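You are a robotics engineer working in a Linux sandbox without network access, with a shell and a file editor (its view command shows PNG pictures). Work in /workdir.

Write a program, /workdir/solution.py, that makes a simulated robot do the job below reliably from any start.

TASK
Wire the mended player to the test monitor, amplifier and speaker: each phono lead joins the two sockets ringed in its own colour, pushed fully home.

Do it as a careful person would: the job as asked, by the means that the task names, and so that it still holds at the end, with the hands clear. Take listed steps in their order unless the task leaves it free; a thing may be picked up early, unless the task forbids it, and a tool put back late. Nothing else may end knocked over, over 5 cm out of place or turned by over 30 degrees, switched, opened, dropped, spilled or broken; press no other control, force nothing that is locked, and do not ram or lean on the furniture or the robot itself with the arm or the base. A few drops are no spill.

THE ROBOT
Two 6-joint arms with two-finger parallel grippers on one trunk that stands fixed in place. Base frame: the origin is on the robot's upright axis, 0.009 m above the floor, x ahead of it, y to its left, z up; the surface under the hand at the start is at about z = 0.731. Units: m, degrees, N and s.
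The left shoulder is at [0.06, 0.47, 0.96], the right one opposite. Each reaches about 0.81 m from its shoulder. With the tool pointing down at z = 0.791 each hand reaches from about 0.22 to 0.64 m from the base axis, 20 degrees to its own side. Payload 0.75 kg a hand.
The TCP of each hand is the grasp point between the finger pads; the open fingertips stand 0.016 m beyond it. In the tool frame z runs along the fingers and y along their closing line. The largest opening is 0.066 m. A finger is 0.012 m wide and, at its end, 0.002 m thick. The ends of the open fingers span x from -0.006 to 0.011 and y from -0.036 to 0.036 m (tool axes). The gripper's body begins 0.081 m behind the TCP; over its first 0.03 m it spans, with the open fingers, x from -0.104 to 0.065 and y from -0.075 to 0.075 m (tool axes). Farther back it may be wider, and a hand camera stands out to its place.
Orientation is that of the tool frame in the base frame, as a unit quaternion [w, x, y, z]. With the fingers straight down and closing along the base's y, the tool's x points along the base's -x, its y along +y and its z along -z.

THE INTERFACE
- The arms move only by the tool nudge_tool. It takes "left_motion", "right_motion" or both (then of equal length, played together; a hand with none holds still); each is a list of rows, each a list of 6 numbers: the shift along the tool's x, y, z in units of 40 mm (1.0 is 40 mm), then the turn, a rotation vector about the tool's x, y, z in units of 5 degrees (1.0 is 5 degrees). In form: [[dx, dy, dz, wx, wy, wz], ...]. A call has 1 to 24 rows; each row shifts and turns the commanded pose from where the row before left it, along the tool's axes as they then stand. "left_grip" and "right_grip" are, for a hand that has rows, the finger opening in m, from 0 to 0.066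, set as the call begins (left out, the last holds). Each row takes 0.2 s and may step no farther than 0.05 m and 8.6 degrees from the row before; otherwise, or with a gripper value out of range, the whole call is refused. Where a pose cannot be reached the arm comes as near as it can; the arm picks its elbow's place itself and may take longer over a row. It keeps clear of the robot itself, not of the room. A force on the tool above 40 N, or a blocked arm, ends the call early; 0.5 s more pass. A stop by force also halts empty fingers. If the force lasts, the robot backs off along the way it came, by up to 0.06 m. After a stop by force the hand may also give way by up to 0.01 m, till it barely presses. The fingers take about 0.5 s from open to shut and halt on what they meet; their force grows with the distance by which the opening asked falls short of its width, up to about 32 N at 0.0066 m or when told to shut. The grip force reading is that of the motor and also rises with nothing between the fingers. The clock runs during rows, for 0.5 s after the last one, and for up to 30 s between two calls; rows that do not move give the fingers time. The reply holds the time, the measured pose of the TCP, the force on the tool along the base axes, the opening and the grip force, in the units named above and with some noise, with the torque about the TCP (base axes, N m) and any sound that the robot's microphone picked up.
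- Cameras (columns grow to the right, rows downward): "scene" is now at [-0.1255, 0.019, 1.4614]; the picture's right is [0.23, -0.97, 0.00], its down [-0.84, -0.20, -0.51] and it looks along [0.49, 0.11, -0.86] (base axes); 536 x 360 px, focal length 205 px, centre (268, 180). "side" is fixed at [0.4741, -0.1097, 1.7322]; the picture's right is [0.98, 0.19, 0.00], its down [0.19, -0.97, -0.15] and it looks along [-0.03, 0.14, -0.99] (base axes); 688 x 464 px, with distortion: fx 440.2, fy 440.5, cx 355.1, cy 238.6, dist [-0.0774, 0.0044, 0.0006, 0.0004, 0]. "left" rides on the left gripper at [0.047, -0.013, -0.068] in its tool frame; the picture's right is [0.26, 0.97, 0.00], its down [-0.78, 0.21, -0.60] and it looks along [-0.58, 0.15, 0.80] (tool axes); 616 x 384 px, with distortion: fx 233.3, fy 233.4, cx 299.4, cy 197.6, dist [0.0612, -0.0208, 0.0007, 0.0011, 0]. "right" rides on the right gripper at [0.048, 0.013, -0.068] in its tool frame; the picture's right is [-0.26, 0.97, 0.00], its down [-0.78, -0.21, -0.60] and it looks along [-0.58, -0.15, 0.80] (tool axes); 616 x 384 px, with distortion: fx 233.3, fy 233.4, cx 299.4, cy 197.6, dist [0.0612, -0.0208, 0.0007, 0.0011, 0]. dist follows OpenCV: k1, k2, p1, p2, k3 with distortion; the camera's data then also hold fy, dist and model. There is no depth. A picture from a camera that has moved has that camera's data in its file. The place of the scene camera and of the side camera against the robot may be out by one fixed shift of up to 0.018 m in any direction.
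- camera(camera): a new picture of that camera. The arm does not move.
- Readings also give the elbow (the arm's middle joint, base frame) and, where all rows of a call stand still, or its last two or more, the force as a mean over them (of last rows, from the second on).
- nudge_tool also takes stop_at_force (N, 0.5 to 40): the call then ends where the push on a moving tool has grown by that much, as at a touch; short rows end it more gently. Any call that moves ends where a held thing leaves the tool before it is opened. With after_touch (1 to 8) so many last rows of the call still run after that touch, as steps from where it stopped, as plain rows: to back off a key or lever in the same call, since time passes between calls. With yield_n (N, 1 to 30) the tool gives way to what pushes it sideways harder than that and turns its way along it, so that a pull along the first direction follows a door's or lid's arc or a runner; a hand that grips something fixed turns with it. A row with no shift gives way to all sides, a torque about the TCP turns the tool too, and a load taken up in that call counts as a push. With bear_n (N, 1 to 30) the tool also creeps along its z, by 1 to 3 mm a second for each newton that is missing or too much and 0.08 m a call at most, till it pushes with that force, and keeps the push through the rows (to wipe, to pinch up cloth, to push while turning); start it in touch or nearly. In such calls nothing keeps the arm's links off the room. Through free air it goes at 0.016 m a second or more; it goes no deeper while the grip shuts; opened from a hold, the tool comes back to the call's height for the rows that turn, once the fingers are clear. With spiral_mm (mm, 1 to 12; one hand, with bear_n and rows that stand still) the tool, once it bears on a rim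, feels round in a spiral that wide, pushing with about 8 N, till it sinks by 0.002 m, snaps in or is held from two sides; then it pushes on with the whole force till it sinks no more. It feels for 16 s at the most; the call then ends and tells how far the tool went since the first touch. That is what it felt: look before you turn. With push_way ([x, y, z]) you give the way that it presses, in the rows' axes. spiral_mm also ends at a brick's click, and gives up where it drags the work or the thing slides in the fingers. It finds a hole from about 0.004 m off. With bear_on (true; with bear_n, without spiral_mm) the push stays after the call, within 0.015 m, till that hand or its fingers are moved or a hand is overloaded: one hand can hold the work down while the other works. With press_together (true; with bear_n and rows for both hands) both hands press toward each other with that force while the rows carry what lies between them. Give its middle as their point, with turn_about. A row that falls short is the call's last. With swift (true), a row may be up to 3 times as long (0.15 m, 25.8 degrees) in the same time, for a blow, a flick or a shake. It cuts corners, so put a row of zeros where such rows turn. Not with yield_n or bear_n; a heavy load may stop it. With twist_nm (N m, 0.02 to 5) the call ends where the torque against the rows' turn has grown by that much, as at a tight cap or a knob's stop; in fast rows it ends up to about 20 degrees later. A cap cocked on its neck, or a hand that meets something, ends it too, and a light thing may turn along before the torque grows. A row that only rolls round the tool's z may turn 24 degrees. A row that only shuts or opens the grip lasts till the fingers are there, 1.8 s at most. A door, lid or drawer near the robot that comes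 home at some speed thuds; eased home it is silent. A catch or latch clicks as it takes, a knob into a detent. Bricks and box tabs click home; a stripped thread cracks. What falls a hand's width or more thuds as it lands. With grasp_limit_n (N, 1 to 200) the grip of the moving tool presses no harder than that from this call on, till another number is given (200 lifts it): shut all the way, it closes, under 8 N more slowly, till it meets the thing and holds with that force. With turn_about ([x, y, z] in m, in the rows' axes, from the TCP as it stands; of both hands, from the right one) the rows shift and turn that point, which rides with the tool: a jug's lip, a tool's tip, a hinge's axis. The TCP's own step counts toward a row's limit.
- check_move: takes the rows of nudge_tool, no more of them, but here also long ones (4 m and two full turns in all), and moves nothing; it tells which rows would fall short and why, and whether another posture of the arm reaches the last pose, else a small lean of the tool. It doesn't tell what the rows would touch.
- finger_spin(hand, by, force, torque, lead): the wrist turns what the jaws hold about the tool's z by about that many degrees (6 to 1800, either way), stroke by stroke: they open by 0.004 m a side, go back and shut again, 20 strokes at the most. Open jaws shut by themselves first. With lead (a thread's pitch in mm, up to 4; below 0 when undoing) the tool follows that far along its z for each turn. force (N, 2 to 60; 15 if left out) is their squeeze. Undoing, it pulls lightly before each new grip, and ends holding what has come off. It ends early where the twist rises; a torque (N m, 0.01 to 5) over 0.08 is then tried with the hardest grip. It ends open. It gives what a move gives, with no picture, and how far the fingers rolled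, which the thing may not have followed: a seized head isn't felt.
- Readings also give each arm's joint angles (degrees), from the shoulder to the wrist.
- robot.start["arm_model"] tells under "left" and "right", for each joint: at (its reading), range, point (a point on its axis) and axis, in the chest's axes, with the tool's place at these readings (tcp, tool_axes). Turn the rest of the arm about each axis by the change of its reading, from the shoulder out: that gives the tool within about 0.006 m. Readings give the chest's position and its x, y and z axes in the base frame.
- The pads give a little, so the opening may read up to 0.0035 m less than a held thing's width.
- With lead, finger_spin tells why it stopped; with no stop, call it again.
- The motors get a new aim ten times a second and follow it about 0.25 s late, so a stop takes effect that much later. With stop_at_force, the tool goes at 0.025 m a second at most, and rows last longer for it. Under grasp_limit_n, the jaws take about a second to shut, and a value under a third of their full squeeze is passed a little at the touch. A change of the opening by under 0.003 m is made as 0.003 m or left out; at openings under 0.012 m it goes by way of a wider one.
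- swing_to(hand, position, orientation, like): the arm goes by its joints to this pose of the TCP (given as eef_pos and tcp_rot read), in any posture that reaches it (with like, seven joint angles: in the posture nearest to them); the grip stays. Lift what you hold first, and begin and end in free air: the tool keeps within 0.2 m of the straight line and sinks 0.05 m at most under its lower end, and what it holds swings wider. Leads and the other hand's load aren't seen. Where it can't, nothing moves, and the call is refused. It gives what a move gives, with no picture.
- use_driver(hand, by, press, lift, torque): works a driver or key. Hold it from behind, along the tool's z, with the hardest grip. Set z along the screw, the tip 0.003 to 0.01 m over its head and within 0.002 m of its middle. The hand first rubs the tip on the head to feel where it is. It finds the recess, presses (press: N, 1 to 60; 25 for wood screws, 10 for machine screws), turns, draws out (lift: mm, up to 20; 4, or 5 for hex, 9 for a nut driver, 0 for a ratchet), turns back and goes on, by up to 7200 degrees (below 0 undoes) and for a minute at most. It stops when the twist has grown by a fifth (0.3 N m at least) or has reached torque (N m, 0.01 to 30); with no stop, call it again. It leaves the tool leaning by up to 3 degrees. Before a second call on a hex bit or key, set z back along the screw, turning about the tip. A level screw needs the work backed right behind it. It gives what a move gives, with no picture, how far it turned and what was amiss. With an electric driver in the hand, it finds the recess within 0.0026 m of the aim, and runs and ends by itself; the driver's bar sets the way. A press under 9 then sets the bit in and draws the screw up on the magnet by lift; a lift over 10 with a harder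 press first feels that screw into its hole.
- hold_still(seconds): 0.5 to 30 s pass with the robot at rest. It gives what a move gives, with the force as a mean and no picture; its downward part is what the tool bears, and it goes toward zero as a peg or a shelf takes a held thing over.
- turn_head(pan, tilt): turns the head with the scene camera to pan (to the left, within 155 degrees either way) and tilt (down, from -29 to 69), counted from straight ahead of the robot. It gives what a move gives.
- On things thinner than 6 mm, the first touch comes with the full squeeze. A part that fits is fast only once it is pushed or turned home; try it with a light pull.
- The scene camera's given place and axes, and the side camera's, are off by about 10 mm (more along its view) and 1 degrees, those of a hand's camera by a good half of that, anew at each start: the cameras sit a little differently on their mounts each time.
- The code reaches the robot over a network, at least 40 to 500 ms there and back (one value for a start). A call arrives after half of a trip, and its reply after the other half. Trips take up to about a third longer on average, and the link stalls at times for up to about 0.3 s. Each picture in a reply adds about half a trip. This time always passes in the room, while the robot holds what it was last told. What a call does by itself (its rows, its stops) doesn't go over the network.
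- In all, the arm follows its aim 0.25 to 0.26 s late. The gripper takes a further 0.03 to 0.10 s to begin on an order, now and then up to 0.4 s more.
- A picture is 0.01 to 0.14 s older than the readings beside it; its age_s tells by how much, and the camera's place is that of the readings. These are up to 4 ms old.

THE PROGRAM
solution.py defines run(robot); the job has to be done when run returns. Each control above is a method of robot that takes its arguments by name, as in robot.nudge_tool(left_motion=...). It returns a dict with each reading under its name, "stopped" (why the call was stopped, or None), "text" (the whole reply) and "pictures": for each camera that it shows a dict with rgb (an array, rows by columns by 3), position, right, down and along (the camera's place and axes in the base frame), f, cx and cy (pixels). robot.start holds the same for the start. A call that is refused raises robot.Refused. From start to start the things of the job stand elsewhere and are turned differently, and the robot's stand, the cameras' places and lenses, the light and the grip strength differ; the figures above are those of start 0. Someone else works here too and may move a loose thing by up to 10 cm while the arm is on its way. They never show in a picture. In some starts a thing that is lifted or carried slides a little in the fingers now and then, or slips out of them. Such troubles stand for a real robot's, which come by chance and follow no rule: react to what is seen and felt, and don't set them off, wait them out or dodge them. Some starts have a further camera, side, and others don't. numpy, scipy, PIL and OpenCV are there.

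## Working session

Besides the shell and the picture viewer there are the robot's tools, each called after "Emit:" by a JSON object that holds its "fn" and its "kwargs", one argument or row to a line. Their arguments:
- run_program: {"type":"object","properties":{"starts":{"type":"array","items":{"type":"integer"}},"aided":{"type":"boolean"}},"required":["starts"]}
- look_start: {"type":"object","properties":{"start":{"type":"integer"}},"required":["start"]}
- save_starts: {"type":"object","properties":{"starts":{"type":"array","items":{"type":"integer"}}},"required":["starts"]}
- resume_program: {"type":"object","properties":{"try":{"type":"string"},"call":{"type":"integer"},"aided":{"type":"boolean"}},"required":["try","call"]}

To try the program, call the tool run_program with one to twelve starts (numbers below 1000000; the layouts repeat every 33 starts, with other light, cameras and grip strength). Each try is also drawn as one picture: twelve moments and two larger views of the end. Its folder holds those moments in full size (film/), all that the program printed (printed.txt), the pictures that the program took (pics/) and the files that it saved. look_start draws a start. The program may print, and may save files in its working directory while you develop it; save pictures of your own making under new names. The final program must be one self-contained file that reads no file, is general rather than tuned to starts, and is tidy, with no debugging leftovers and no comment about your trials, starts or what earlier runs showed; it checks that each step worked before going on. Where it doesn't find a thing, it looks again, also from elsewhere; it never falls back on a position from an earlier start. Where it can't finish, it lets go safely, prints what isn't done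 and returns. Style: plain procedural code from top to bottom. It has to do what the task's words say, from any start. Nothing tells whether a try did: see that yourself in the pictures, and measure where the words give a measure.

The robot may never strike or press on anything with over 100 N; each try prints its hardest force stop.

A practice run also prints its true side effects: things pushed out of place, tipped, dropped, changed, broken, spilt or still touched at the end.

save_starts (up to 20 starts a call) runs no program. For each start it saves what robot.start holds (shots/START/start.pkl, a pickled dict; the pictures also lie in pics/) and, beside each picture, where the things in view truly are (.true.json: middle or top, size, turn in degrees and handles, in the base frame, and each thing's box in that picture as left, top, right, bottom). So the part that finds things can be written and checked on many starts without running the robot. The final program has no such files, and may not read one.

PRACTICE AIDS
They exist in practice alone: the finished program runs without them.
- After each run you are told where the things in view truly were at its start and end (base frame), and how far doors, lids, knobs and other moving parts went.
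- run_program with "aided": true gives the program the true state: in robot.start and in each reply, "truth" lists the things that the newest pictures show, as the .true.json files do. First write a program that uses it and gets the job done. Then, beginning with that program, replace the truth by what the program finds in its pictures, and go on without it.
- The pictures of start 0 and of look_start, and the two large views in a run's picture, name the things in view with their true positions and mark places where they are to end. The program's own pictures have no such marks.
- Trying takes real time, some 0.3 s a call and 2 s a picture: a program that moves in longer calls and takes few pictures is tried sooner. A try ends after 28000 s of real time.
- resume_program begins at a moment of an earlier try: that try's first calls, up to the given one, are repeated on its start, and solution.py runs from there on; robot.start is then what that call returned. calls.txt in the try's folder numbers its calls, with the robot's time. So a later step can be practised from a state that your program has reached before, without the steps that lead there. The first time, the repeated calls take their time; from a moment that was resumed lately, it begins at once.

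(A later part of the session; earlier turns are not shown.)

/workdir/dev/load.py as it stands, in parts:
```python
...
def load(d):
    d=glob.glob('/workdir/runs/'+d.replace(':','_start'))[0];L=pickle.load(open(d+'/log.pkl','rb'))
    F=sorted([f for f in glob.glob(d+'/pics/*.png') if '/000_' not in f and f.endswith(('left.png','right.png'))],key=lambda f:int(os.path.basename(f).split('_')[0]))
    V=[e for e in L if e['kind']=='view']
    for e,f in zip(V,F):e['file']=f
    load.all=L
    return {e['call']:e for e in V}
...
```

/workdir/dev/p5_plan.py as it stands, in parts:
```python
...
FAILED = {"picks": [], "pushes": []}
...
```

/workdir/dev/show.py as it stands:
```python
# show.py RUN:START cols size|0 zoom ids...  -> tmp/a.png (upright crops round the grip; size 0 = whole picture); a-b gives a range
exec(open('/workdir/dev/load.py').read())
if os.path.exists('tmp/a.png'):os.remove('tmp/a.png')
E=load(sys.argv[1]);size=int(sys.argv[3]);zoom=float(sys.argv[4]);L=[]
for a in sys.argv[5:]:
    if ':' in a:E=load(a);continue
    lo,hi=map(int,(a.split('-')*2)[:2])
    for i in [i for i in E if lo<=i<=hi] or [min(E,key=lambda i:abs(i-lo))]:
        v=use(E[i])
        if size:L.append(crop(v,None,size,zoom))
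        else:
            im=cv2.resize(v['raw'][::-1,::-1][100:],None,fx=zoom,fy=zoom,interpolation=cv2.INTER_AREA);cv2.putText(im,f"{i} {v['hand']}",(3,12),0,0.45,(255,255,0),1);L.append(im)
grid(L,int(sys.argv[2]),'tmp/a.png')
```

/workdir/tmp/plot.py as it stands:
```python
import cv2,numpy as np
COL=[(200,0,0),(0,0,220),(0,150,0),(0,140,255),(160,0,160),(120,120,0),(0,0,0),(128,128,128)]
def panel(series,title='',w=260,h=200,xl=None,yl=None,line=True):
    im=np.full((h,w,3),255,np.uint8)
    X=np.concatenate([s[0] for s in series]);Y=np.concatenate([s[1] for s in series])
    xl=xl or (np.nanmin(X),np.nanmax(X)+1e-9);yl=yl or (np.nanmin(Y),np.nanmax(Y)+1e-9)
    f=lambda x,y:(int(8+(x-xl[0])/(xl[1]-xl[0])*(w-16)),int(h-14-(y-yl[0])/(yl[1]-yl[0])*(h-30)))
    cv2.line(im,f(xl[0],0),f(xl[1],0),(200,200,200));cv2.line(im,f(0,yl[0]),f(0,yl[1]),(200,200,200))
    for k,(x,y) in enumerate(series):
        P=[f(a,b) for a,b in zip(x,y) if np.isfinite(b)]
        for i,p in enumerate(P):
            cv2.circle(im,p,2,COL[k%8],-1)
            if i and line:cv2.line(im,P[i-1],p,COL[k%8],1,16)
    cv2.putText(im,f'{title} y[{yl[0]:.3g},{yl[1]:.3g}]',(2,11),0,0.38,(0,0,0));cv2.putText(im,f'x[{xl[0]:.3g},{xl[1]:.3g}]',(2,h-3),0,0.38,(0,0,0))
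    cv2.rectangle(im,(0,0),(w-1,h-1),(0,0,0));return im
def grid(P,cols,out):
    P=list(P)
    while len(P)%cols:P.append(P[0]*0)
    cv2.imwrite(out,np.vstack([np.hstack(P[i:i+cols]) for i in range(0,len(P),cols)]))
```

Emit:
{"fn": "run_program", "kwargs": {
  "starts": [0,1,9,19],
  "aided": true
}}

```text
start 0: the program ran to its end; ended at 2026 s after 1089 calls; force stops 2, the hardest at 40 N; side effects: none; picture: runs/010_start0/film.png
truly, at the start (base frame, m): yellow phono lead middle [0.365, 0.254, 0.734]; yellow phono plug middle [0.289, 0.137, 0.737], turned -25.0 degrees; yellow phono plug middle [0.329, 0.12, 0.737], turned -28.0 degrees; white phono lead middle [0.468, 0.198, 0.734]; white phono plug middle [0.454, 0.067, 0.737], turned 170.0 degrees; white phono plug middle [0.497, 0.058, 0.737], turned -13.0 degrees; red phono lead middle [0.392, -0.228, 0.734]; red phono plug middle [0.431, -0.095, 0.737], turned -27.0 degrees; red phono plug middle [0.471, -0.113, 0.737], turned 159.0 degrees; blue phono lead middle [0.297, -0.151, 0.734]; blue phono plug middle [0.334, -0.017, 0.737], turned 156.0 degrees; blue phono plug middle [0.374, -0.035, 0.737], turned 156.0 degrees; test monitor middle [0.606, 0.33, 0.828], turned -86.0 degrees; mended player middle [0.62, 0.09, 0.766], turned -90.0 degrees; test amplifier middle [0.622, -0.165, 0.775], turned -90.0 degrees; test speaker middle [0.606, -0.384, 0.833], turned -102.0 degrees
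truly, at the end (base frame, m): yellow phono lead middle [0.421, 0.269, 0.748]; yellow phono plug middle [0.508, 0.288, 0.767], turned 91.0 degrees; yellow phono plug middle [0.517, 0.165, 0.767], turned 84.0 degrees; white phono lead middle [0.412, -0.026, 0.743]; white phono plug middle [0.517, 0.074, 0.767], turned -81.0 degrees; white phono plug middle [0.511, -0.116, 0.737], turned 133.0 degrees; red phono lead middle [0.409, -0.122, 0.745]; red phono plug middle [0.518, 0.014, 0.767], turned -93.0 degrees; red phono plug middle [0.519, -0.158, 0.767], turned -99.0 degrees; blue phono lead middle [0.394, -0.261, 0.755]; blue phono plug middle [0.514, -0.356, 0.767], turned -109.0 degrees; blue phono plug middle [0.52, -0.237, 0.767], turned -90.0 degrees; test monitor middle [0.606, 0.33, 0.828], turned -86.0 degrees; test speaker middle [0.613, -0.387, 0.833], turned -102.0 degrees

start 1: the program ran to its end; ended at 2204 s after 1055 calls; force stops 6, the hardest at 73 N; side effects: none; picture: runs/010_start1/film.png
truly, at the start (base frame, m): yellow phono lead middle [0.317, 0.156, 0.737]; yellow phono plug middle [0.312, 0.016, 0.738], turned -169.0 degrees; yellow phono plug middle [0.355, 0.024, 0.738], turned 9.0 degrees; white phono lead middle [0.306, 0.209, 0.735]; white phono plug middle [0.386, 0.093, 0.739], turned -172.0 degrees; white phono plug middle [0.416, 0.125, 0.738], turned -141.0 degrees; red phono lead middle [0.408, -0.179, 0.735]; red phono plug middle [0.343, -0.053, 0.738], turned -3.0 degrees; red phono plug middle [0.387, -0.054, 0.738], turned -179.0 degrees; blue phono lead middle [0.326, -0.271, 0.735]; blue phono plug middle [0.3, -0.134, 0.738], turned -178.0 degrees; blue phono plug middle [0.344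, -0.133, 0.738], turned -178.0 degrees; test speaker middle [0.615, -0.364, 0.834], turned -91.0 degrees; test amplifier middle [0.63, -0.158, 0.776], turned -83.0 degrees; test monitor middle [0.57, 0.323, 0.829], turned -83.0 degrees; mended player middle [0.6, 0.095, 0.767], turned -83.0 degrees
truly, at the end (base frame, m): yellow phono lead middle [0.424, 0.104, 0.746]; yellow phono plug middle [0.489, 0.155, 0.768], turned 94.0 degrees; yellow phono plug middle [0.44, -0.058, 0.743], turned 130.0 degrees; white phono lead middle [0.444, -0.022, 0.749]; white phono plug middle [0.52, -0.101, 0.768], turned -83.0 degrees; white phono plug middle [0.51, 0.042, 0.74], turned -154.0 degrees; red phono lead middle [0.463, -0.138, 0.75]; red phono plug middle [0.526, -0.16, 0.768], turned 100.0 degrees; red phono plug middle [0.507, 0.005, 0.768], turned -91.0 degrees; blue phono lead middle [0.398, -0.293, 0.748]; blue phono plug middle [0.514, -0.35, 0.768], turned 130.0 degrees; blue phono plug middle [0.536, -0.24, 0.768], turned 101.0 degrees; test monitor middle [0.57, 0.323, 0.829], turned -83.0 degrees; test speaker middle [0.617, -0.364, 0.834], turned -92.0 degrees; blue cloth middle [0.464, 0.702, 0.753], its own corners [[0.599, 0.669, 0.733], [0.545, 0.739, 0.733], [0.394, 0.757, 0.733], [0.344, 0.607, 0.754]], 28% lying open

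start 9: the program ran to its end; ended at 2495 s after 1266 calls; force stops 2, the hardest at 44 N; side effects: none; picture: runs/010_start9/film.png
truly, at the start (base frame, m): yellow phono lead middle [0.28, 0.117, 0.741]; yellow phono plug middle [0.364, 0.01, 0.742], turned 43.0 degrees; yellow phono plug middle [0.396, 0.04, 0.742], turned 43.0 degrees; white phono lead middle [0.275, 0.222, 0.739]; white phono plug middle [0.298, 0.084, 0.742], turned -159.0 degrees; white phono plug middle [0.34, 0.098, 0.742], turned 19.0 degrees; red phono lead middle [0.417, -0.244, 0.739]; red phono plug middle [0.368, -0.114, 0.742], turned 9.0 degrees; red phono plug middle [0.411, -0.105, 0.742], turned -165.0 degrees; blue phono lead middle [0.277, -0.176, 0.739]; blue phono plug middle [0.194, -0.064, 0.742], turned -152.0 degrees; blue phono plug middle [0.233, -0.044, 0.742], turned -152.0 degrees; test monitor middle [0.488, 0.368, 0.833], turned -79.0 degrees; test amplifier middle [0.561, -0.129, 0.78], turned -84.0 degrees; mended player middle [0.535, 0.125, 0.771], turned -84.0 degrees; test speaker middle [0.571, -0.321, 0.838], turned -83.0 degrees
truly, at the end (base frame, m): yellow phono lead middle [0.289, 0.198, 0.746]; yellow phono plug middle [0.424, 0.192, 0.772], turned 92.0 degrees; yellow phono plug middle [0.403, 0.286, 0.744], turned 168.0 degrees; white phono lead middle [0.275, 0.024, 0.745]; white phono plug middle [0.321, -0.155, 0.743], turned 146.0 degrees; white phono plug middle [0.433, 0.103, 0.772], turned -64.0 degrees; red phono lead middle [0.333, -0.061, 0.75]; red phono plug middle [0.457, -0.13, 0.772], turned 102.0 degrees; red phono plug middle [0.439, 0.043, 0.772], turned -81.0 degrees; blue phono lead middle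 [0.325, -0.243, 0.749]; blue phono plug middle [0.199, -0.064, 0.742], turned 33.0 degrees; blue phono plug middle [0.469, -0.325, 0.772], turned 102.0 degrees; test monitor middle [0.495, 0.364, 0.833], turned -74.0 degrees; test speaker middle [0.574, -0.322, 0.838], turned -83.0 degrees; mended player middle [0.536, 0.129, 0.771], turned -84.0 degrees; blue cloth middle [0.407, 0.734, 0.757], its own corners [[0.541, 0.699, 0.737], [0.489, 0.769, 0.737], [0.337, 0.79, 0.737], [0.285, 0.641, 0.758]], 28% lying open

start 19: the program ran to its end; ended at 2282 s after 1045 calls; force stops 0; side effects: none; picture: runs/010_start19/film.png
truly, at the start (base frame, m): yellow phono lead middle [0.31, 0.235, 0.733]; yellow phono plug middle [0.335, 0.098, 0.736], turned 19.0 degrees; yellow phono plug middle [0.376, 0.113, 0.736], turned 16.0 degrees; white phono lead middle [0.469, 0.235, 0.733]; white phono plug middle [0.448, 0.097, 0.736], turned -178.0 degrees; white phono plug middle [0.492, 0.098, 0.736], turned -3.0 degrees; red phono lead middle [0.493, -0.22, 0.733]; red phono plug middle [0.447, -0.089, 0.736], turned 8.0 degrees; red phono plug middle [0.491, -0.081, 0.736], turned -167.0 degrees; blue phono lead middle [0.396, -0.151, 0.733]; blue phono plug middle [0.374, -0.024, 0.736], turned -162.0 degrees; blue phono plug middle [0.416, -0.01, 0.736], turned -162.0 degrees; test amplifier middle [0.636, -0.14, 0.774], turned -85.0 degrees; test monitor middle [0.592, 0.343, 0.827], turned -85.0 degrees; test speaker middle [0.634, -0.347, 0.832], turned -92.0 degrees; mended player middle [0.615, 0.114, 0.765], turned -85.0 degrees
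truly, at the end (base frame, m): yellow phono lead middle [0.386, 0.262, 0.746]; yellow phono plug middle [0.494, 0.298, 0.766], turned 87.0 degrees; yellow phono plug middle [0.505, 0.18, 0.766], turned 83.0 degrees; white phono lead middle [0.465, -0.086, 0.738]; white phono plug middle [0.394, -0.076, 0.737], turned -53.0 degrees; white phono plug middle [0.527, -0.079, 0.766], turned 94.0 degrees; red phono lead middle [0.453, -0.119, 0.75]; red phono plug middle [0.518, 0.03, 0.766], turned 96.0 degrees; red phono plug middle [0.532, -0.139, 0.766], turned -85.0 degrees; blue phono lead middle [0.418, -0.203, 0.747]; blue phono plug middle [0.377, -0.022, 0.737], turned 56.0 degrees; blue phono plug middle [0.531, -0.333, 0.766], turned -94.0 degrees; test monitor middle [0.592, 0.343, 0.827], turned -85.0 degrees; test speaker middle [0.634, -0.347, 0.832], turned -92.0 degrees
```

```bash
cd /workdir; cat > dev/brief.sh <<'EOF'
#!/bin/sh
# brief.sh RUN:START
grep -E "=====|FAILED|pushed|RESULT|Trace|Error|route|off posture|neck|SLID|!! [^N]|out of reach|cpu|thud" /workdir/runs/$(echo $1 | sed 's/:/_start/')/printed.txt | sed -E 's/ q\[[^]]*\]//g; s/ +/ /g; s/\.0([],])/\1/g' | tr -d "'" | cut -c1-${2:-130}
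EOF
sh dev/brief.sh 010:0; echo; sh dev/brief.sh 010:19
```

```text
[46] ===== right 27/-15/0 c0.3 (red, [475, -110], 66) -> right 27/None/0 c2.0 5
[99] pushed v0 33 4.759 22.753 [-29.4 -3.6 2.2] True
[114] ===== right 43/0/0 c0.0 (red, [434, -92], 66) -> right 43/None/24 c1.7 3
[165] pushed v1 28 6.876 8.82 [-2.1 10.1 -7.4] True
[188] ===== left 15/40/10 c2.7 (white, [501, 68], -101) -> left 15/0/0 c0.0 (white, [363, 71], 30)
[235] ===== left 35/0/0 c0.0 (white, [458, 74], -68) -> left 35/None/0 c2.1 2
[287] pushed v0 34 6.046 16.404 [-27.5 11. 7.1] True
[302] ===== right 43/15/0 c0.2 (blue, [336, -14], 66) -> right 43/None/0 c0.7 7
[317] SLID
[317] FAILED push
[337] ===== right 43/0/0 c0.1 (blue, [340, 3], 79) -> right 43/None/0 c1.1 7
[351] SLID
[388] pushed v1 30 18.363 19.27 [-19.3 3.9 -0.8] True
[410] ===== right 43/15/0 c0.2 (blue, [388, -41], 59) -> right 43/None/0 c0.7 6
[424] FAILED push
[444] ===== left 35/0/0 c0.0 (yellow, [333, 128], -112) -> left 35/None/0 c0.6 1
[462] SLID
[500] pushed v0 26 -0.64 20.087 [-27.2 0.8 4.2] True
[531] ===== left 43/0/0 c0.0 (yellow, [291, 145], -114) -> left 43/None/0 c0.7 0
[571] pushed v1 18 1.656 14.155 [-12.4 -3. -3.3] True
[580] ===== right 35/0/0 c0.0 (blue, [391, -27], 81) -> right 35/None/0 c0.6 6
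[640] pushed v0 39 7.852 24.469 [-26. 1.2 1.2] True
[650] ===== right 35/30/0 c1.7 (white, [368, 62], -26) -> right 35/None/0 c0.6 4
[668] SLID
[713] !! stopped in row 3 (right hand): the force on the tool passed its limit at 40 N (the readings are from after the stop); the
[743] ===== right 35/-15/0 c0.2 (white, [514, -105], 25) -> right 35/None/0 c0.6 4
[748] FAILED pick
[774] ===== right 35/0/0 c0.7 (white, [514, -105], 24) -> right 35/None/0 c0.6 4
[777] FAILED pick
[802] ===== right 35/-30/0 c0.8 (white, [514, -105], 25) -> right 35/None/0 c0.6 4
[825] SLID
[825] FAILED push
[839] ===== right 30/160/0 c0.3 (white, [512, -111], -163) -> right 30/180/0 c0.0 (white, [389, -146], -30)
[862] ===== right 43/0/0 c0.0 (white, [394, -145], 65) -> right 43/None/0 c0.7 4
[875] FAILED push
[884] ===== right 43/0/0 c0.0 (white, [396, -143], 60) -> right 43/None/0 c1.1 4
[897] FAILED push
[908] ===== right 43/0/0 c0.0 (white, [399, -141], 53) -> right 43/None/0 c1.5 4
[921] SLID
[921] FAILED push
[931] ===== right 35/15/0 c0.6 (white, [401, -142], 50) -> right 35/None/0 c1.0 4
[950] SLID
[1002] !! stopped in row 3 (right hand): the force on the tool passed its limit at 40 N (the readings are from after the stop); th
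[1009] SLID
[1058] !! stopped in row 6 (right hand): the arm was blocked (hand on something outside); the commanded pose is now the measured o
[1089] RESULT {5: True, 3: True, 2: True, 7: True, 1: True, 0: True, 6: True}
[1089] cpu 113.915

[45] ===== left 15/20/10 c1.8 (white, [485, 106], -89) -> left 15/0/0 c0.0 (white, [401, 181], -60)
[73] ===== left 0/180/0 c0.1 (white, [441, 105], -89) -> left 0/180/0 c0.4 (white, [413, 61], 90)
[103] ===== right 15/-40/-10 c2.1 (red, [487, -81], 100) -> right 15/0/0 c0.1 (red, [317, 12], 0)
[129] ===== right 35/-15/0 c0.2 (blue, [412, -8], 108) -> right 35/None/0 c0.7 6
[149] SLID
[187] pushed v0 36 18.772 10.794 [-27.3 -12.9 12.1] False
[201] ===== right 35/0/0 c0.0 (red, [440, -81], 74) -> right 35/None/0 c1.7 5
[220] SLID
[273] pushed v1 51 17.509 25.155 [-30.6 -6.6 2.6] False
[287] ===== right 30/200/0 c0.6 (red, [524, -121], 146) -> right 30/180/0 c0.0 (red, [450, -317], 90)
[291] FAILED pick
[317] ===== right 43/160/0 c0.4 (blue, [531, -221], -153) -> right 43/180/0 c0.0 (blue, [426, -279], -90)
[342] ===== right 43/0/0 c0.0 (blue, [456, -292], 38) -> right 43/None/0 c0.7 7
[381] pushed v0 21 2.071 20.143 [-18.8 0.4 0.4] True
[395] ===== right 35/-15/0 c0.6 (white, [405, 52], 103) -> right 35/None/0 c0.7 4
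[461] !! stopped in row 5 (right hand): the arm was blocked (hand on something outside); the commanded pose is now the measured on
[465] FAILED push
[484] ===== left 43/0/0 c0.0 (yellow, [366, 119], -74) -> left 43/None/0 c0.7 1
[533] pushed v0 27 2.377 17.723 [-28.6 7.9 6.7] True
[548] ===== left 43/0/0 c0.0 (yellow, [324, 104], -70) -> left 43/None/0 c0.7 0
[591] pushed v1 20 1.333 16.959 [-15.3 -3.6 -3.3] True
[606] ===== right 30/180/0 c0.0 (red, [521, -130], -180) -> right 30/180/0 c0.6 (red, [414, 43], -90)
[656] ===== right 35/0/0 c0.1 (red, [420, 17], 86) -> right 35/None/0 c1.8 5
[671] SLID
[671] FAILED push
[695] ===== left 35/0/0 c0.0 (white, [321, 107], -105) -> left 35/None/0 c0.6 2
[697] FAILED pick
[722] ===== right 43/0/0 c0.0 (red, [326, -79], 136) -> right 43/None/0 c1.2 5
[775] pushed v0 30 8.769 21.24 [-19.2 -1.2 -2.9] True
[806] ===== right 43/0/0 c0.0 (white, [399, -32], 0) -> right 43/None/0 c2.3 4
[811] FAILED pick
[837] ===== right 43/15/0 c0.2 (white, [399, -32], 1) -> right 43/None/0 c2.3 4
[840] FAILED pick
[866] ===== right 43/-15/0 c0.6 (white, [347, 63], 120) -> right 43/None/0 c0.7 4
[884] SLID
[908] pushed v1 18 -1.288 9.56 [-9.7 1.8 -0.2] True
[939] ===== right 35/-15/0 c0.2 (red, [323, 44], 113) -> right 35/None/24 c1.7 3
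[989] pushed v0 30 4.617 11.534 [-25.3 -16.7 5.8] True
[1012] ===== right 35/0/0 c0.0 (blue, [364, -17], 103) -> right 35/None/0 c0.6 6
[1037] SLID
[1037] FAILED push
[1045] RESULT {7: True, 1: True, 0: True, 5: True, 4: True, 3: True}
[1045] cpu 150.337
```

```bash
cd /workdir && cat > dev/part.sh <<'EOF'
#!/bin/sh
# part.sh RUN:START from to [from to ...]
f=/workdir/runs/$(echo $1 | sed 's/:/_start/')/printed.txt; shift
while [ $# -gt 1 ]; do awk -F'[][]' -v a=$1 -v b=$2 '$2>=a && $2<=b' $f | sed -E 's/ +/ /g; s/\.0([],])/\1/g' | tr -d "'" | cut -c1-220; shift 2; done
EOF
sh dev/part.sh 010:0 0 46 302 317 410 424 650 730 862 875; python3 dev/show.py 010:0 6 170 1.4 303-317 411-424 651-725 870-875
```

```text
[14] calibrate 29 29 0.194
[14] calibrate 29 29 0.194
[37] calibrate 56 56 0.244
[37] left 8 [-0.2 -0.4 0.3 2.5 0.3 0. -0. -0. 2. 0.4 -0.4 -0. ] [ 5.4 -7.2 -7.3]
[37] right 8 [ 0. -0.8 0.2 2. -2.2 2.2 0. 0. -2. -0.1 0.1 0.1] [ 0.5 -5.4 -9.2]
[46] scan 8 of 8 y(332,128,-113) r(434,-91,65) r(475,-110,66) b(377,-33,68) w(458,76,-101) b(336,-14,65) w(501,68,-101 c0.1) y(293,142,-114 c1.0)
[46] ===== right 27/-15/0 c0.3 q[ 39 42 94 17 19 -27] (red, [475, -110], 66) -> right 27/None/0 c2.0 q[ 41 42 84 -30 36 61] 5
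[302] scan 5 of 5 y(333,127,-112) w(367,63,-26) b(376,-32,68 c1.0) b(336,-14,66) y(292,143,-114 c1.0)
[302] ===== right 43/15/0 c0.2 q[ 51 40 107 -72 -21 49] (blue, [336, -14], 66) -> right 43/None/0 c0.7 q[ 27 29 121 77 -26 -45] 7
[305] look False [ 0.4 -1.3 -1.3] 4.905 [-1. 0.4 -2.1] 0.906 0.938
[308] look False [ 1. 2.4 -0.7] 4.192 [-0.3 0.2 1.2] 0.938 1
[311] look True [ 4.2 14.5 -4.2] -0.004 [ 0.1 -0.4 6.8] 0.625 0.0
[312] shut 10.9 [-1.2 -1.8 3.8] [ -3.9 -13.8 5.1]
[314] held [-6. -1.3 28.5] [ 0. -1.3 -1. ] [-2.2 1. -2.5] 0.909 1
[317] held [-4.5 -1.3 26.9] [ 1.5 -0. -1.6] [-1.4 0.1 -1.7] 0.818 1
[317] SLID
[317] FAILED push
[410] scan 4 of 4 y(333,128,-112) b(388,-41,59) w(367,63,-26) y(291,144,-114)
[410] ===== right 43/15/0 c0.2 q[ 45 41 106 -74 -20 51] (blue, [388, -41], 59) -> right 43/None/0 c0.7 q[ 37 35 109 88 -23 -60] 6
[414] look True [ 1.2 -0.6 -0.8] 5.418 [-1. 0.6 0.1] 0.875 0.0
[416] look False [ 1.1 2.9 -1.2] 4.245 [ 0.4 -0.3 1.7] 0.938 0.0
[418] look True [ 5.2 15. -3.7] 0.533 [ 0.3 -0.5 3.9] 0.719 0.0
[419] shut 10.9 [-4.4 -2.9 2.8] [ -4.3 -15.5 5.5]
[421] held [-3.1 -1.3 26.4] [ 4. -1.3 -4.8] [-3.4 0.2 -4. ] 0.909 1
[424] held [-2.2 -1.3 25.2] [ 0.9 0. -1.2] [-0.1 -0.1 -0.1] 0.739 1
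[424] FAILED push
[650] scan 1 of 1 w(368,62,-26 c1.0)
[650] ===== right 35/30/0 c1.7 q[ 71 61 57 -40 54 88] (white, [368, 62], -26) -> right 35/None/0 c0.6 q[ 48 47 77 -43 38 77] 4
[653] look True [-1.1 0.9 0.2] 6.39 [ 0.4 0.8 -0.7] 0.938 1
[655] look True [-0.5 0.2 0.3] 6.646 [-0. -0. 0.2] 0.938 1
[660] look True [ 0.5 -0.2 -0.4] 6.197 [-0.1 -0.2 -0.4] 0.969 1
[661] shut 10.9 [-1.9 -8.6 2.3] [-0.8 0.3 0.4]
[663] held [-1.9 0.8 15.7] [-2.4 0.8 -0.4] [-0.4 2.6 -0.7] 0.905 1
[665] held [-2.1 0.8 16. ] [-0.2 -0. 0.3] [-0.3 0.2 -0.4] 0.857 1
[665] ring [-1.1 -0. 0.2] 42 1
[668] held [-3.1 1.2 15.3] [-1.2 0.4 -0.4] [-3. 1.9 -5.2] 0.762 1
[668] SLID
[668] ring [-0.8 -0. -0.1] 18 0
[713] !! stopped in row 3 (right hand): the force on the tool passed its limit at 40 N (the readings are from after the stop); the commanded pose is now the measured one [stopped in row 3 (right hand): the force on the t
[714] held [-5.8 0.5 12.5] [-2.7 -0.7 -2.8] [-0.1 -2. 0.1] 0.364 7
[714] tip 32.257 [-0.4 7. ] TRUE [ 8. -2. -11.5] tilt 3
[717] socket 4 [-3.6 -1.6 1. ] 10 plug [-20.3 1. -0.9] [-0.5 6.1 3.2] 0.312 TRUE [ -8. -14. -30.5] tilt 90
[862] scan 1 of 1 w(394,-145,65)
[862] ===== right 43/0/0 c0.0 q[ 35 34 123 -52 -25 26] (white, [394, -145], 65) -> right 43/None/0 c0.7 q[ 48 49 78 122 -36 -89] 4
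[864] look True [-1.3 -1.9 0.4] 6.643 [-0.1 0. -1.1] 0.875 0.0
[866] look False [ 0.8 0.9 -0.4] 6.199 [ 0. -0. 2.2] 0.969 0.0
[869] look True [ 0.7 2. -0.9] 5.266 [ 0.6 -0.3 -2.2] 0.969 0.0
[870] shut 10.9 [-3.2 -2.7 3.3] [-0.1 -2.2 1. ]
[872] held [ 0.4 -0.4 18.7] [ 0.3 -0.4 0.2] [0.5 0.6 0.5] 0.636 7
[875] held [ 0.8 -0.2 18.7] [0.3 0.2 0. ] [-1.5 -0.2 -1.7] 0.955 1
[875] ring [ 0.1 0.9 -0.1] 7 0
[875] FAILED push
```

View /workdir/tmp/a.png

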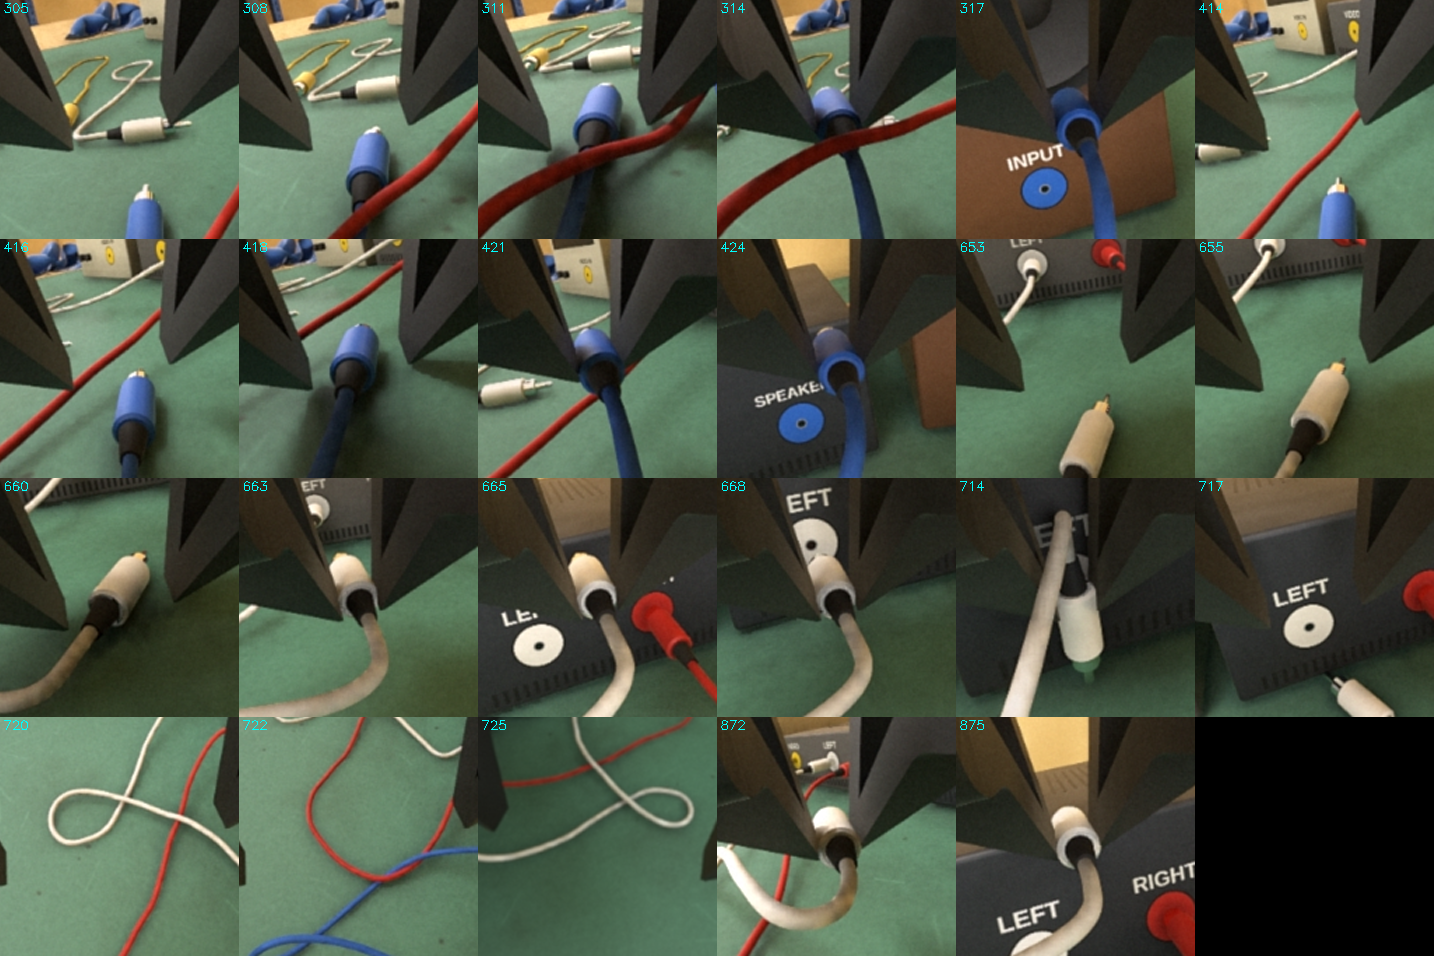

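```bash
cd /workdir && cat > dev/pushes.py <<'EOF'
# pushes.py RUN:START... -> tmp/a.png: force (blue), estimate (red), aside y (green), z (orange) x4 against depth past tip contact in mm; purple = snapped
exec(open('/workdir/dev/load.py').read())
if os.path.exists('tmp/a.png'):os.remove('tmp/a.png')
P=[];only='-f' in sys.argv
for d in sys.argv[1:]:
    if d=='-f':continue
    load(d);G=[];last=-99
    for e in load.all:
        if e['kind']=='push':
            if e['call']-last>6:G.append([])
            G[-1].append(e);last=e['call']
    for g in G:
        if only and g[-1]['snapped']:continue
        x=np.array([e['depth']*1000 for e in g]);A=np.array([e['aside'] for e in g])*4000
        P.append(panel([(x,[-e['arm'][e['hand']]['force']@e['way'] for e in g]),(x,[e['est'] for e in g]),(x,A[:,1]),(x,A[:,2]),(x,[33 if e['snapped'] else np.nan for e in g])],f"{d} {g[0]['call']} v{g[0].get('variant')} {g[0]['hand'][0]}             ",220,170,(-8,28),(-15,38)))
grid(P,7,'tmp/a.png')
EOF
python3 dev/pushes.py 010:0 010:1 010:9 010:19; grep -h -E " tip | socket " runs/010_start*/printed.txt | sed -E 's/ +/ /g' | cut -c1-130
```

```text
[101] tip 11.604 [-1.8 -1.6] TRUE [-0.8 -0.2 1.5] tilt 86
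[104] socket 5 [ 0.3 -1.6 1.2] 31 plug [-19.2 -0.2 1.9] [-0. 1.2 -0.2] 0.656 TRUE [-0.8 -0.2 0.5] tilt 87
[167] tip 17.829 [-1.6 1.1] TRUE [-1.3 0.8 0.5] tilt 87
[170] socket 3 [-6.5 -1. 0. ] 32 plug [-18.8 -0.4 0.5] [-0.1 1.7 0.1] 0.562 TRUE [-1.3 0.8 0.5] tilt 89
[289] tip 14.376 [2.1 2.4] TRUE [ 1. -1. -0.5] tilt 90
[292] socket 2 [-2.1 1.4 -0.1] 25 plug [-22.6 -0.6 2.3] [-0. 0.8 0. ] 0.677 TRUE [ 1. -1. -0.5] tilt 90
[390] tip 25.038 [-3.6 -0.6] TRUE [ 1. 0.7 -0.5] tilt 89
[393] socket 7 [-6.7 -1.4 0.1] 35 plug [-18.8 0.5 0.3] [-0.2 -1. 0.2] 0.594 TRUE [ 1. 0.7 -0.5] tilt 90
[502] tip 9.698 [ 0.1 -1.7] TRUE [ 0. -1. -0.5] tilt 91
[505] socket 1 [-0.9 0.1 0.3] 20 plug [-25.1 -1.5 3. ] [-0. 0.4 0. ] 0.677 TRUE [ 0. -1. -0.5] tilt 91
[573] tip 9.914 [ 4.1 -16.2] TRUE [ 0.7 -0.1 -0.5] tilt 90
[576] socket 0 [-0.7 -0. 0.6] 35 plug [-18.8 -0.1 -0.8] [ 0. -0. 0.2] 0.562 TRUE [ 0.7 -0.1 -0.5] tilt 90
[642] tip 16.957 [-1.1 -0.9] TRUE [-0.2 0.8 0.5] tilt 86
[645] socket 6 [-5.5 -0.4 0.1] 32 plug [-18.1 0.1 1.4] [-0. 0.9 -0.1] 0.594 TRUE [-0.2 0.8 0.5] tilt 87
[714] tip 32.257 [-0.4 7. ] TRUE [ 8. -2. -11.5] tilt 3
[717] socket 4 [-3.6 -1.6 1. ] 10 plug [-20.3 1. -0.9] [-0.5 6.1 3.2] 0.312 TRUE [ -8. -14. -30.5] tilt 90
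[1003] tip 33.851 [-6.6 -9.2] TRUE [ 6. -6. -10.5] tilt 14
[1059] tip 34.666 [0.8 5.2] TRUE [ 6. 0. -10.5] tilt 16
[1062] socket 4 [ 1.4 -3.7 -0.2] 8 plug [-17.4 0.4 0.2] [ -0.8 -10.5 -2. ] 0.125 TRUE [ -8. -19. -30.5] tilt 90
[86] tip 14.724 [-2. 7.1] TRUE [ 0.1 0.2 -0.5] tilt 90
[89] socket 3 [-2.3 -1.2 0.2] 35 plug [-18.5 0.4 -0.1] [ 0.1 -0.9 0.2] 0.594 TRUE [ 0.1 0.2 -0.5] tilt 90
[206] tip 27.647 [ 5.7 -1.8] TRUE [ 6.2 6. -10.5] tilt 18
[209] socket 2 [10.4 2.2 1.3] 7 plug [-20. 0.2 -1. ] [-0. 0.1 -0.2] 0.125 TRUE [-10.8 -9.1 -29.5] tilt 82
[282] tip 29.853 [ 8.1 -3.2] TRUE [ 6.6 9.6 -12.5] tilt 14
[285] socket 1 [0. 0. 0.] 0 plug [-23.6 1.6 0.3] [-0.7 4.6 2.1] 0.333 TRUE [ -4.4 1.9 -26.5] tilt 68
[444] tip 11.747 [ 2. -7.5] TRUE [ 1.1 0.4 -0.5] tilt 90
[447] socket 7 [-0.6 1.2 0.6] 34 plug [-18.3 0.2 -0.4] [-0.1 -1.1 0.1] 0.531 TRUE [ 1.1 0.4 -0.5] tilt 90
[512] tip 10.917 [0.6 1.6] TRUE [-0.5 1.4 -0.5] tilt 89
[515] socket 1 [-1.1 -0.1 0.3] 35 plug [-19.3 0.1 0.1] [-0.1 0.5 -0.2] 0.656 TRUE [-0.5 1.4 -0.5] tilt 89
[587] tip 15.308 [0.9 7.5] TRUE [-0.5 0.9 0.5] tilt 89
[590] socket 5 [-3.1 -0.5 0.2] 35 plug [-18.3 0.2 0.7] [ 0. -0.5 0.1] 0.594 TRUE [-0.5 0.9 0.5] tilt 89
[695] tip 12.416 [-0.6 2.3] TRUE [-0.3 0.3 -0.5] tilt 90
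[698] socket 6 [-2.4 -0.1 0.2] 30 plug [-20. 0.5 0.6] [ 0. -0.1 -0.1] 0.594 TRUE [-0.3 0.3 -0.5] tilt 90
[818] tip 26.396 [-2.6 6.7] TRUE [ 5.4 0. -9.5] tilt 19
[821] socket 2 [8.1 2.1 2.9] 7 plug [-18.9 -0.3 -2.7] [-0. 0.1 -0.2] 0.125 TRUE [ -6.4 -22.7 -29.5] tilt 82
[879] tip 11.706 [0.1 1.4] TRUE [ 0.8 0.2 -0.5] tilt 89
[882] socket 4 [-1.2 0.1 0.2] 32 plug [-19.3 0.2 1.2] [ 0.1 -0.9 0.1] 0.656 TRUE [ 0.8 0.2 -0.5] tilt 89
[189] tip 27.491 [-0.1 2.9] TRUE [ 3.7 1.6 -10.5] tilt 18
[192] socket 6 [-0.5 -0.3 0.8] 2 plug [-19. -0. 0.] [-0.5 3.8 1.8] 0.281 TRUE [ -0.2 2.9 -17.5] tilt 41
[275] tip 27.64 [-2.7 0.5] TRUE [ 4.3 -2.2 -3.5] tilt 19
[278] socket 5 [ 0.8 0.2 -0.2] 2 plug [-21.6 0.8 1.2] [-0. -0.3 2.5] 0.344 TRUE [ -4.6 10.6 -27.5] tilt 71
[383] tip 12.792 [-0.9 2.6] TRUE [ 1.1 0.4 -0.5] tilt 90
[386] socket 7 [-2.6 -0.1 0.2] 35 plug [-19. 0.2 0.1] [0. 0.7 0.1] 0.594 TRUE [ 1.1 0.4 -0.5] tilt 90
[462] tip 23.716 [ -3.9 -12.6] TRUE [-1.3 0.5 1.5] tilt 39
[535] tip 12.87 [ 0.9 -0.5] TRUE [-1.1 -0.4 -0.5] tilt 90
[538] socket 1 [-1.7 0.7 0.3] 35 plug [-19.7 -0.8 0.5] [ 0.1 -0.8 -0.1] 0.562 TRUE [-1.1 -0.4 -0.5] tilt 90
[593] tip 11.704 [0.4 0.7] TRUE [-0.1 -1.3 -0.5] tilt 92
[596] socket 0 [-2.3 -0.4 0.2] 36 plug [-19.4 -0.3 -0.4] [-0. 0.3 0.4] 0.594 TRUE [-0.1 -1.3 -0.5] tilt 92
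[777] tip 18.105 [-0.1 11.7] TRUE [-0.5 0.2 0.5] tilt 88
[780] socket 5 [-6.9 -0.5 0.1] 35 plug [-21. 0.5 2.5] [ 0. -0.5 0. ] 0.469 TRUE [-0.5 0.2 0.5] tilt 88
[910] tip 9.999 [-0.2 0.1] TRUE [-0.3 0.4 -0.5] tilt 90
[913] socket 4 [-0.5 -0.2 0.5] 35 plug [-20.8 0.2 1.2] [-0. 0.3 -0. ] 0.562 TRUE [-0.3 0.4 -0.5] tilt 90
[991] tip 14.705 [-1.7 -0.3] TRUE [-0.9 -0.1 0.5] tilt 88
[994] socket 3 [-1.4 -1.4 0.3] 26 plug [-20.2 -0.3 1.6] [ 0. -0.1 -0.1] 0.656 TRUE [-0.9 -0.1 -0.5] tilt 89
[149] tip 15.958 [-0.8 2.6] TRUE [0.6 1. 0.5] tilt 88
[152] socket 5 [-3. -1.5 0.2] 31 plug [-17.7 0.2 0.9] [-0.1 0.5 -0.2] 0.594 TRUE [0.6 1. 0.5] tilt 88
[229] tip 19.717 [-10.6 10.7] TRUE [-9.6 10.7 -0.5] tilt 82
[310] tip 15.752 [1.7 2.6] TRUE [-0.2 -0.1 -0.5] tilt 91
[313] socket 2 [-1.7 1.7 0. ] 32 plug [-21.1 0.1 0.8] [ 0.3 -3.7 -0.3] 0.438 TRUE [-0. 0.9 -0.5] tilt 90
[449] tip 25.156 [10.9 7.8] TRUE [ -9.3 4.4 -30.5] tilt 90
[452] socket 1 [-14.8 -1.9 0.1] 23 plug [-5.2 -0.5 1.2] [-0.9 -0. 10.3] 0.312 TRUE [ -9.3 4.4 -30.5] tilt 90
[536] tip 30.972 [-4.5 4.8] TRUE [ 9.1 -1.6 -11.5] tilt 10
[539] socket 1 [-18.2 0.4 -1. ] 13 plug [-7.2 -2.6 1.4] [-0.5 0.9 6.8] 0.344 TRUE [ -0.7 -18.6 -27.5] tilt 71
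[746] tip 27.463 [8. 3.9] TRUE [5.4 8.4 7.5] tilt 21
[839] tip 8.134 [ 1.9 -8.9] TRUE [-8.9 2.1 1.5] tilt 111
[842] socket 0 [-0.5 -0.5 1.8] 24 plug [-8.1 1.2 4.9] [-0.1 0.4 1.9] 0.219 TRUE [-14. 2.6 -28.5] tilt 82
[909] tip 28.931 [-6.8 13.9] TRUE [ 7.5 -5.7 -4.5] tilt 9
[912] socket 0 [ 7.1 -0.2 0.7] 6 plug [-18.5 1.1 -0.6] [-0.6 0.5 -7. ] 0.219 TRUE [ 1.8 -25.9 -28.5] tilt 77
[984] tip 16.122 [-2.6 1.4] TRUE [-0.1 -0.2 -1.5] tilt 94
[987] socket 7 [-1.7 -1.9 -0.1] 21 plug [-18.1 3.2 0.3] [-4.9 16.2 6.5] 0.5 TRUE [-0.1 -0.2 -0.5] tilt 92
[1092] tip 6.998 [ 0.8 -9.1] TRUE [0.4 1.4 0.5] tilt 88
[1095] socket 1 [-0.7 0.1 0.7] 34 plug [-23. 0.4 2.6] [-0.1 0.5 -0.2] 0.469 TRUE [0.4 1.4 0.5] tilt 88
[1216] tip 13.327 [-1.7 0.4] TRUE [-0.5 -0.4 0.5] tilt 87
[1219] socket 3 [-2.5 -1.2 0.2] 22 plug [-18.8 -0.8 0.7] [-0.1 0.6 0.3] 0.607 TRUE [-0.5 -0.4 0.5] tilt 89
```

View /workdir/tmp/a.png

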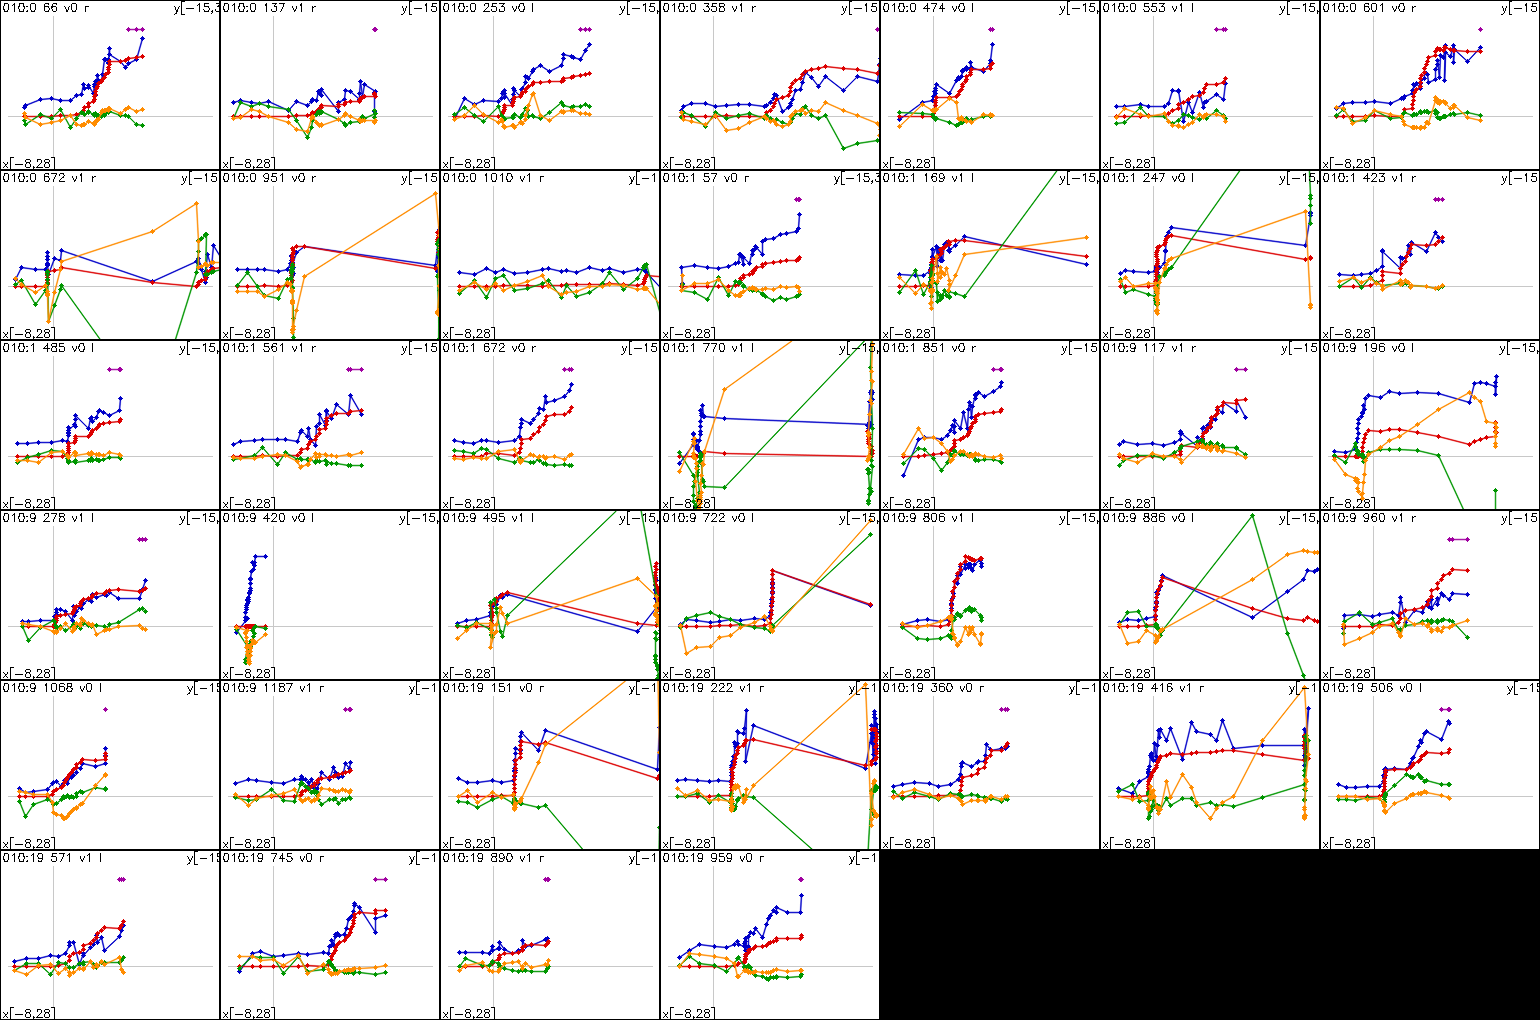

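```bash
cd /workdir; for s in 0 1 9 19; do awk -v s=$s '/=====/{split($0,a," ");job=a[3] a[4]; match($0,/(yellow|white|red|blue)/);col=substr($0,RSTART,1)} / held /{sub(/.*held /,"");h[++n]=$0} /SLID/{h[n]=h[n]"S"} / tip /{ok=($0~/tilt (8[6-9]|9[0-4])/ && $0!~/-30.5/); if(!ok){print s,$1,job,col; for(i=n-3;i<n;i++)print "    ",h[i]}}' runs/010_start$s/printed.txt; done | sed -E 's/ +/ /g'
```

```text
0 [714] right35/30/0 w
 [-1.9 0.8 15.7] [-2.4 0.8 -0.4] [-0.4 2.6 -0.7] 0.905 1
 [-2.1 0.8 16. ] [-0.2 -0. 0.3] [-0.3 0.2 -0.4] 0.857 1
 [-3.1 1.2 15.3] [-1.2 0.4 -0.4] [-3. 1.9 -5.2] 0.762 1S
0 [1003] right35/15/0 w
 [ 0. 0.1 16.9] [0.1 0.1 0.2] [-0.3 1.7 -0.5] 0.545 7
 [ 0.1 0.2 17.2] [0.1 0.1 0.3] [-0.8 0. -1.2] 0.818 1
 [-1.1 0.6 16.2] [-1.2 0.5 -0.7] [-4.3 1.5 -7.7] 0.762 1S
0 [1059] right35/15/0 w
 [-5.2 0.3 18.9] [-4. -0.3 2.7] [ 7.6 -0.2 11.9] 0.571 7
 [-4.4 0.9 20.5] [0.8 0.6 1.6] [0.8 0.4 0.9] 0.333 7
 [-4.6 0.2 19.6] [ 0.6 -0.1 0.7] [-1.3 0.4 -1.7] 0.476 7S
1 [206] left43/15/0 w
 [ 4.4 -0.4 17.1] [ 1.9 -0.4 1.3] [14.1 0.1 11. ] 0.85 7
 [ 1. -0.4 14.6] [-3.4 0.1 -2.5] [-16.7 0.8 -14.1] 0.545 7S
 [ 1. -0.6 14.9] [-0. -0.2 0.3] [-0.6 -1.9 -0.8] 0.81 1
1 [282] left35/-15/0 y
 [ 0.4 -0.4 14.5] [-0.5 -0.4 -0.4] [-1.7 -1.8 -2.6] 0.952 1
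 [ 0.6 -0.4 14.3] [ 0.2 0.1 -0.2] [ 0.1 -0.4 0.1] 0.952 1
 [-0.6 -0.9 13.2] [-1. -0.5 -1.2] [-3.3 -2.1 -6.3] 0.619 7S
1 [818] left43/-30/0 w
 [ 0.9 -0.2 16.3] [-1.3 -0.2 0.2] [-0.1 2.1 -0.1] 1.0 1
 [ 0.8 -0.2 16.6] [-0.1 0. 0.4] [ 0.3 -0.1 0.4] 0.727 1
 [ 0.2 -0.1 16.4] [-0.7 0.1 0.1] [-1.5 0.4 -1.7] 0.636 7
9 [229] left43/15/0 y
 [ 0.5 -0.8 16.1] [-0. -0.8 0.2] [-0.5 -0.2 -0.6] 0.95 1
 [ 0.2 -0.5 15.8] [-0.3 0.3 -0.3] [-2.7 0.2 -3.2] 0.8 1S
 [-0.3 -0.8 15.8] [-0.5 -0.3 -0. ] [-1.8 -0.3 -2.4] 0.65 7
9 [449] left35/15/0 y
 [ 1.2 -1.7 17.4] [-1. -0. 0.6] [-1.9 -0.9 -3.2] 0.714 1
 [ 1.8 -1.7 17.2] [-0.4 -0.1 0.4] [-1. -0.2 -1.5] 0.762 1
 thing left the tool; the commanded pose is now the measured one']
9 [536] left35/0/0 y
 [ 0.4 0.1 19.6] [-0. 0.1 -0. ] [-1.2 0.8 -1.8] 0.619 7
 [ 0.4 0.1 19.5] [ 0.1 0. -0.1] [-0.1 0.2 -0.2] 0.714 1
 [-0.6 -0.4 18.9] [-1. -0.6 -0.7] [-2.9 -0.4 -5. ] 0.429 7S
9 [746] left43/-15/0 y
 [ 1.9 2.1 13.8] [-0.4 2.1 -1.3] [6.6 6.2 5.6] 0.75 1
 [ 2.3 1.9 13.5] [ 0.4 -0.2 -0.4] [-0.6 -0.4 -0.4] 0.704 1
 [ 0.5 1. 11.9] [-1.4 -1.1 -1.9] [-8.7 -4.3 -8. ] 0.864 7S
9 [839] left43/-15/0 y
 [ 0.9 -0.3 15.9] [-0.4 -0.3 -0.4] [ 3.6 -4.2 3.4] 0.714 1
 [ 2.4 0.4 13.3] [ 1.5 0.7 -2.6] [-1.9 2.9 -1.6] 0.8 1S
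 [ 3.6 0.2 14.6] [ 1.1 -0.1 1.4] [6.1 0.2 5.2] 0.615 7S
9 [909] left43/0/0 y
 [ 3.4 -0.6 17.2] [ 0. -0.6 1.2] [ 6. -1.1 5.6] 0.95 1
 [ 3.2 -0.3 16.6] [-0.2 0.3 -0.6] [-1.4 0.6 -1.2] 1.0 1
 [ 1. -1.2 15.6] [-2.3 -0.6 -1.5] [-9.3 -1.7 -9.6] 0.85 1S
19 [189] right35/-15/0 b
 [-0.1 -0.2 16.3] [-2.3 -0.2 1.1] [0.3 0.2 0.5] 0.818 1
 [ 0. -0.2 16.5] [ 0.1 -0. 0.2] [-1.1 -0. -1.6] 0.955 1
 [-1.3 0.4 15.4] [-1.2 0.5 -0.9] [-4.9 2.3 -8.3] 0.81 1S
19 [275] right35/0/0 r
 [ 0.2 -0.1 16.4] [-0.1 -0.1 -0.2] [-0.7 0. -1.1] 1.0 1
 [ 0.5 -0.2 15.9] [ 0.4 -0.1 -0.5] [-0.1 -0. -0.1] 0.955 1
 [-0.9 0.3 15. ] [-1. 0.4 -1.3] [-3.8 2.1 -6.7] 0.762 1S
19 [462] right35/-15/0 w
 [ 0.3 0.3 16.5] [-2.4 0.3 1. ] [-3.7 -0.4 -6. ] 0.545 7
 [-0. 0.1 16.9] [-0.3 -0.1 0.4] [-0.8 -0.3 -1.6] 0.818 1
 [ 0.2 0.1 17. ] [-0.1 -0.1 0.5] [-0.1 -0.4 -0.2] 0.773 1
```

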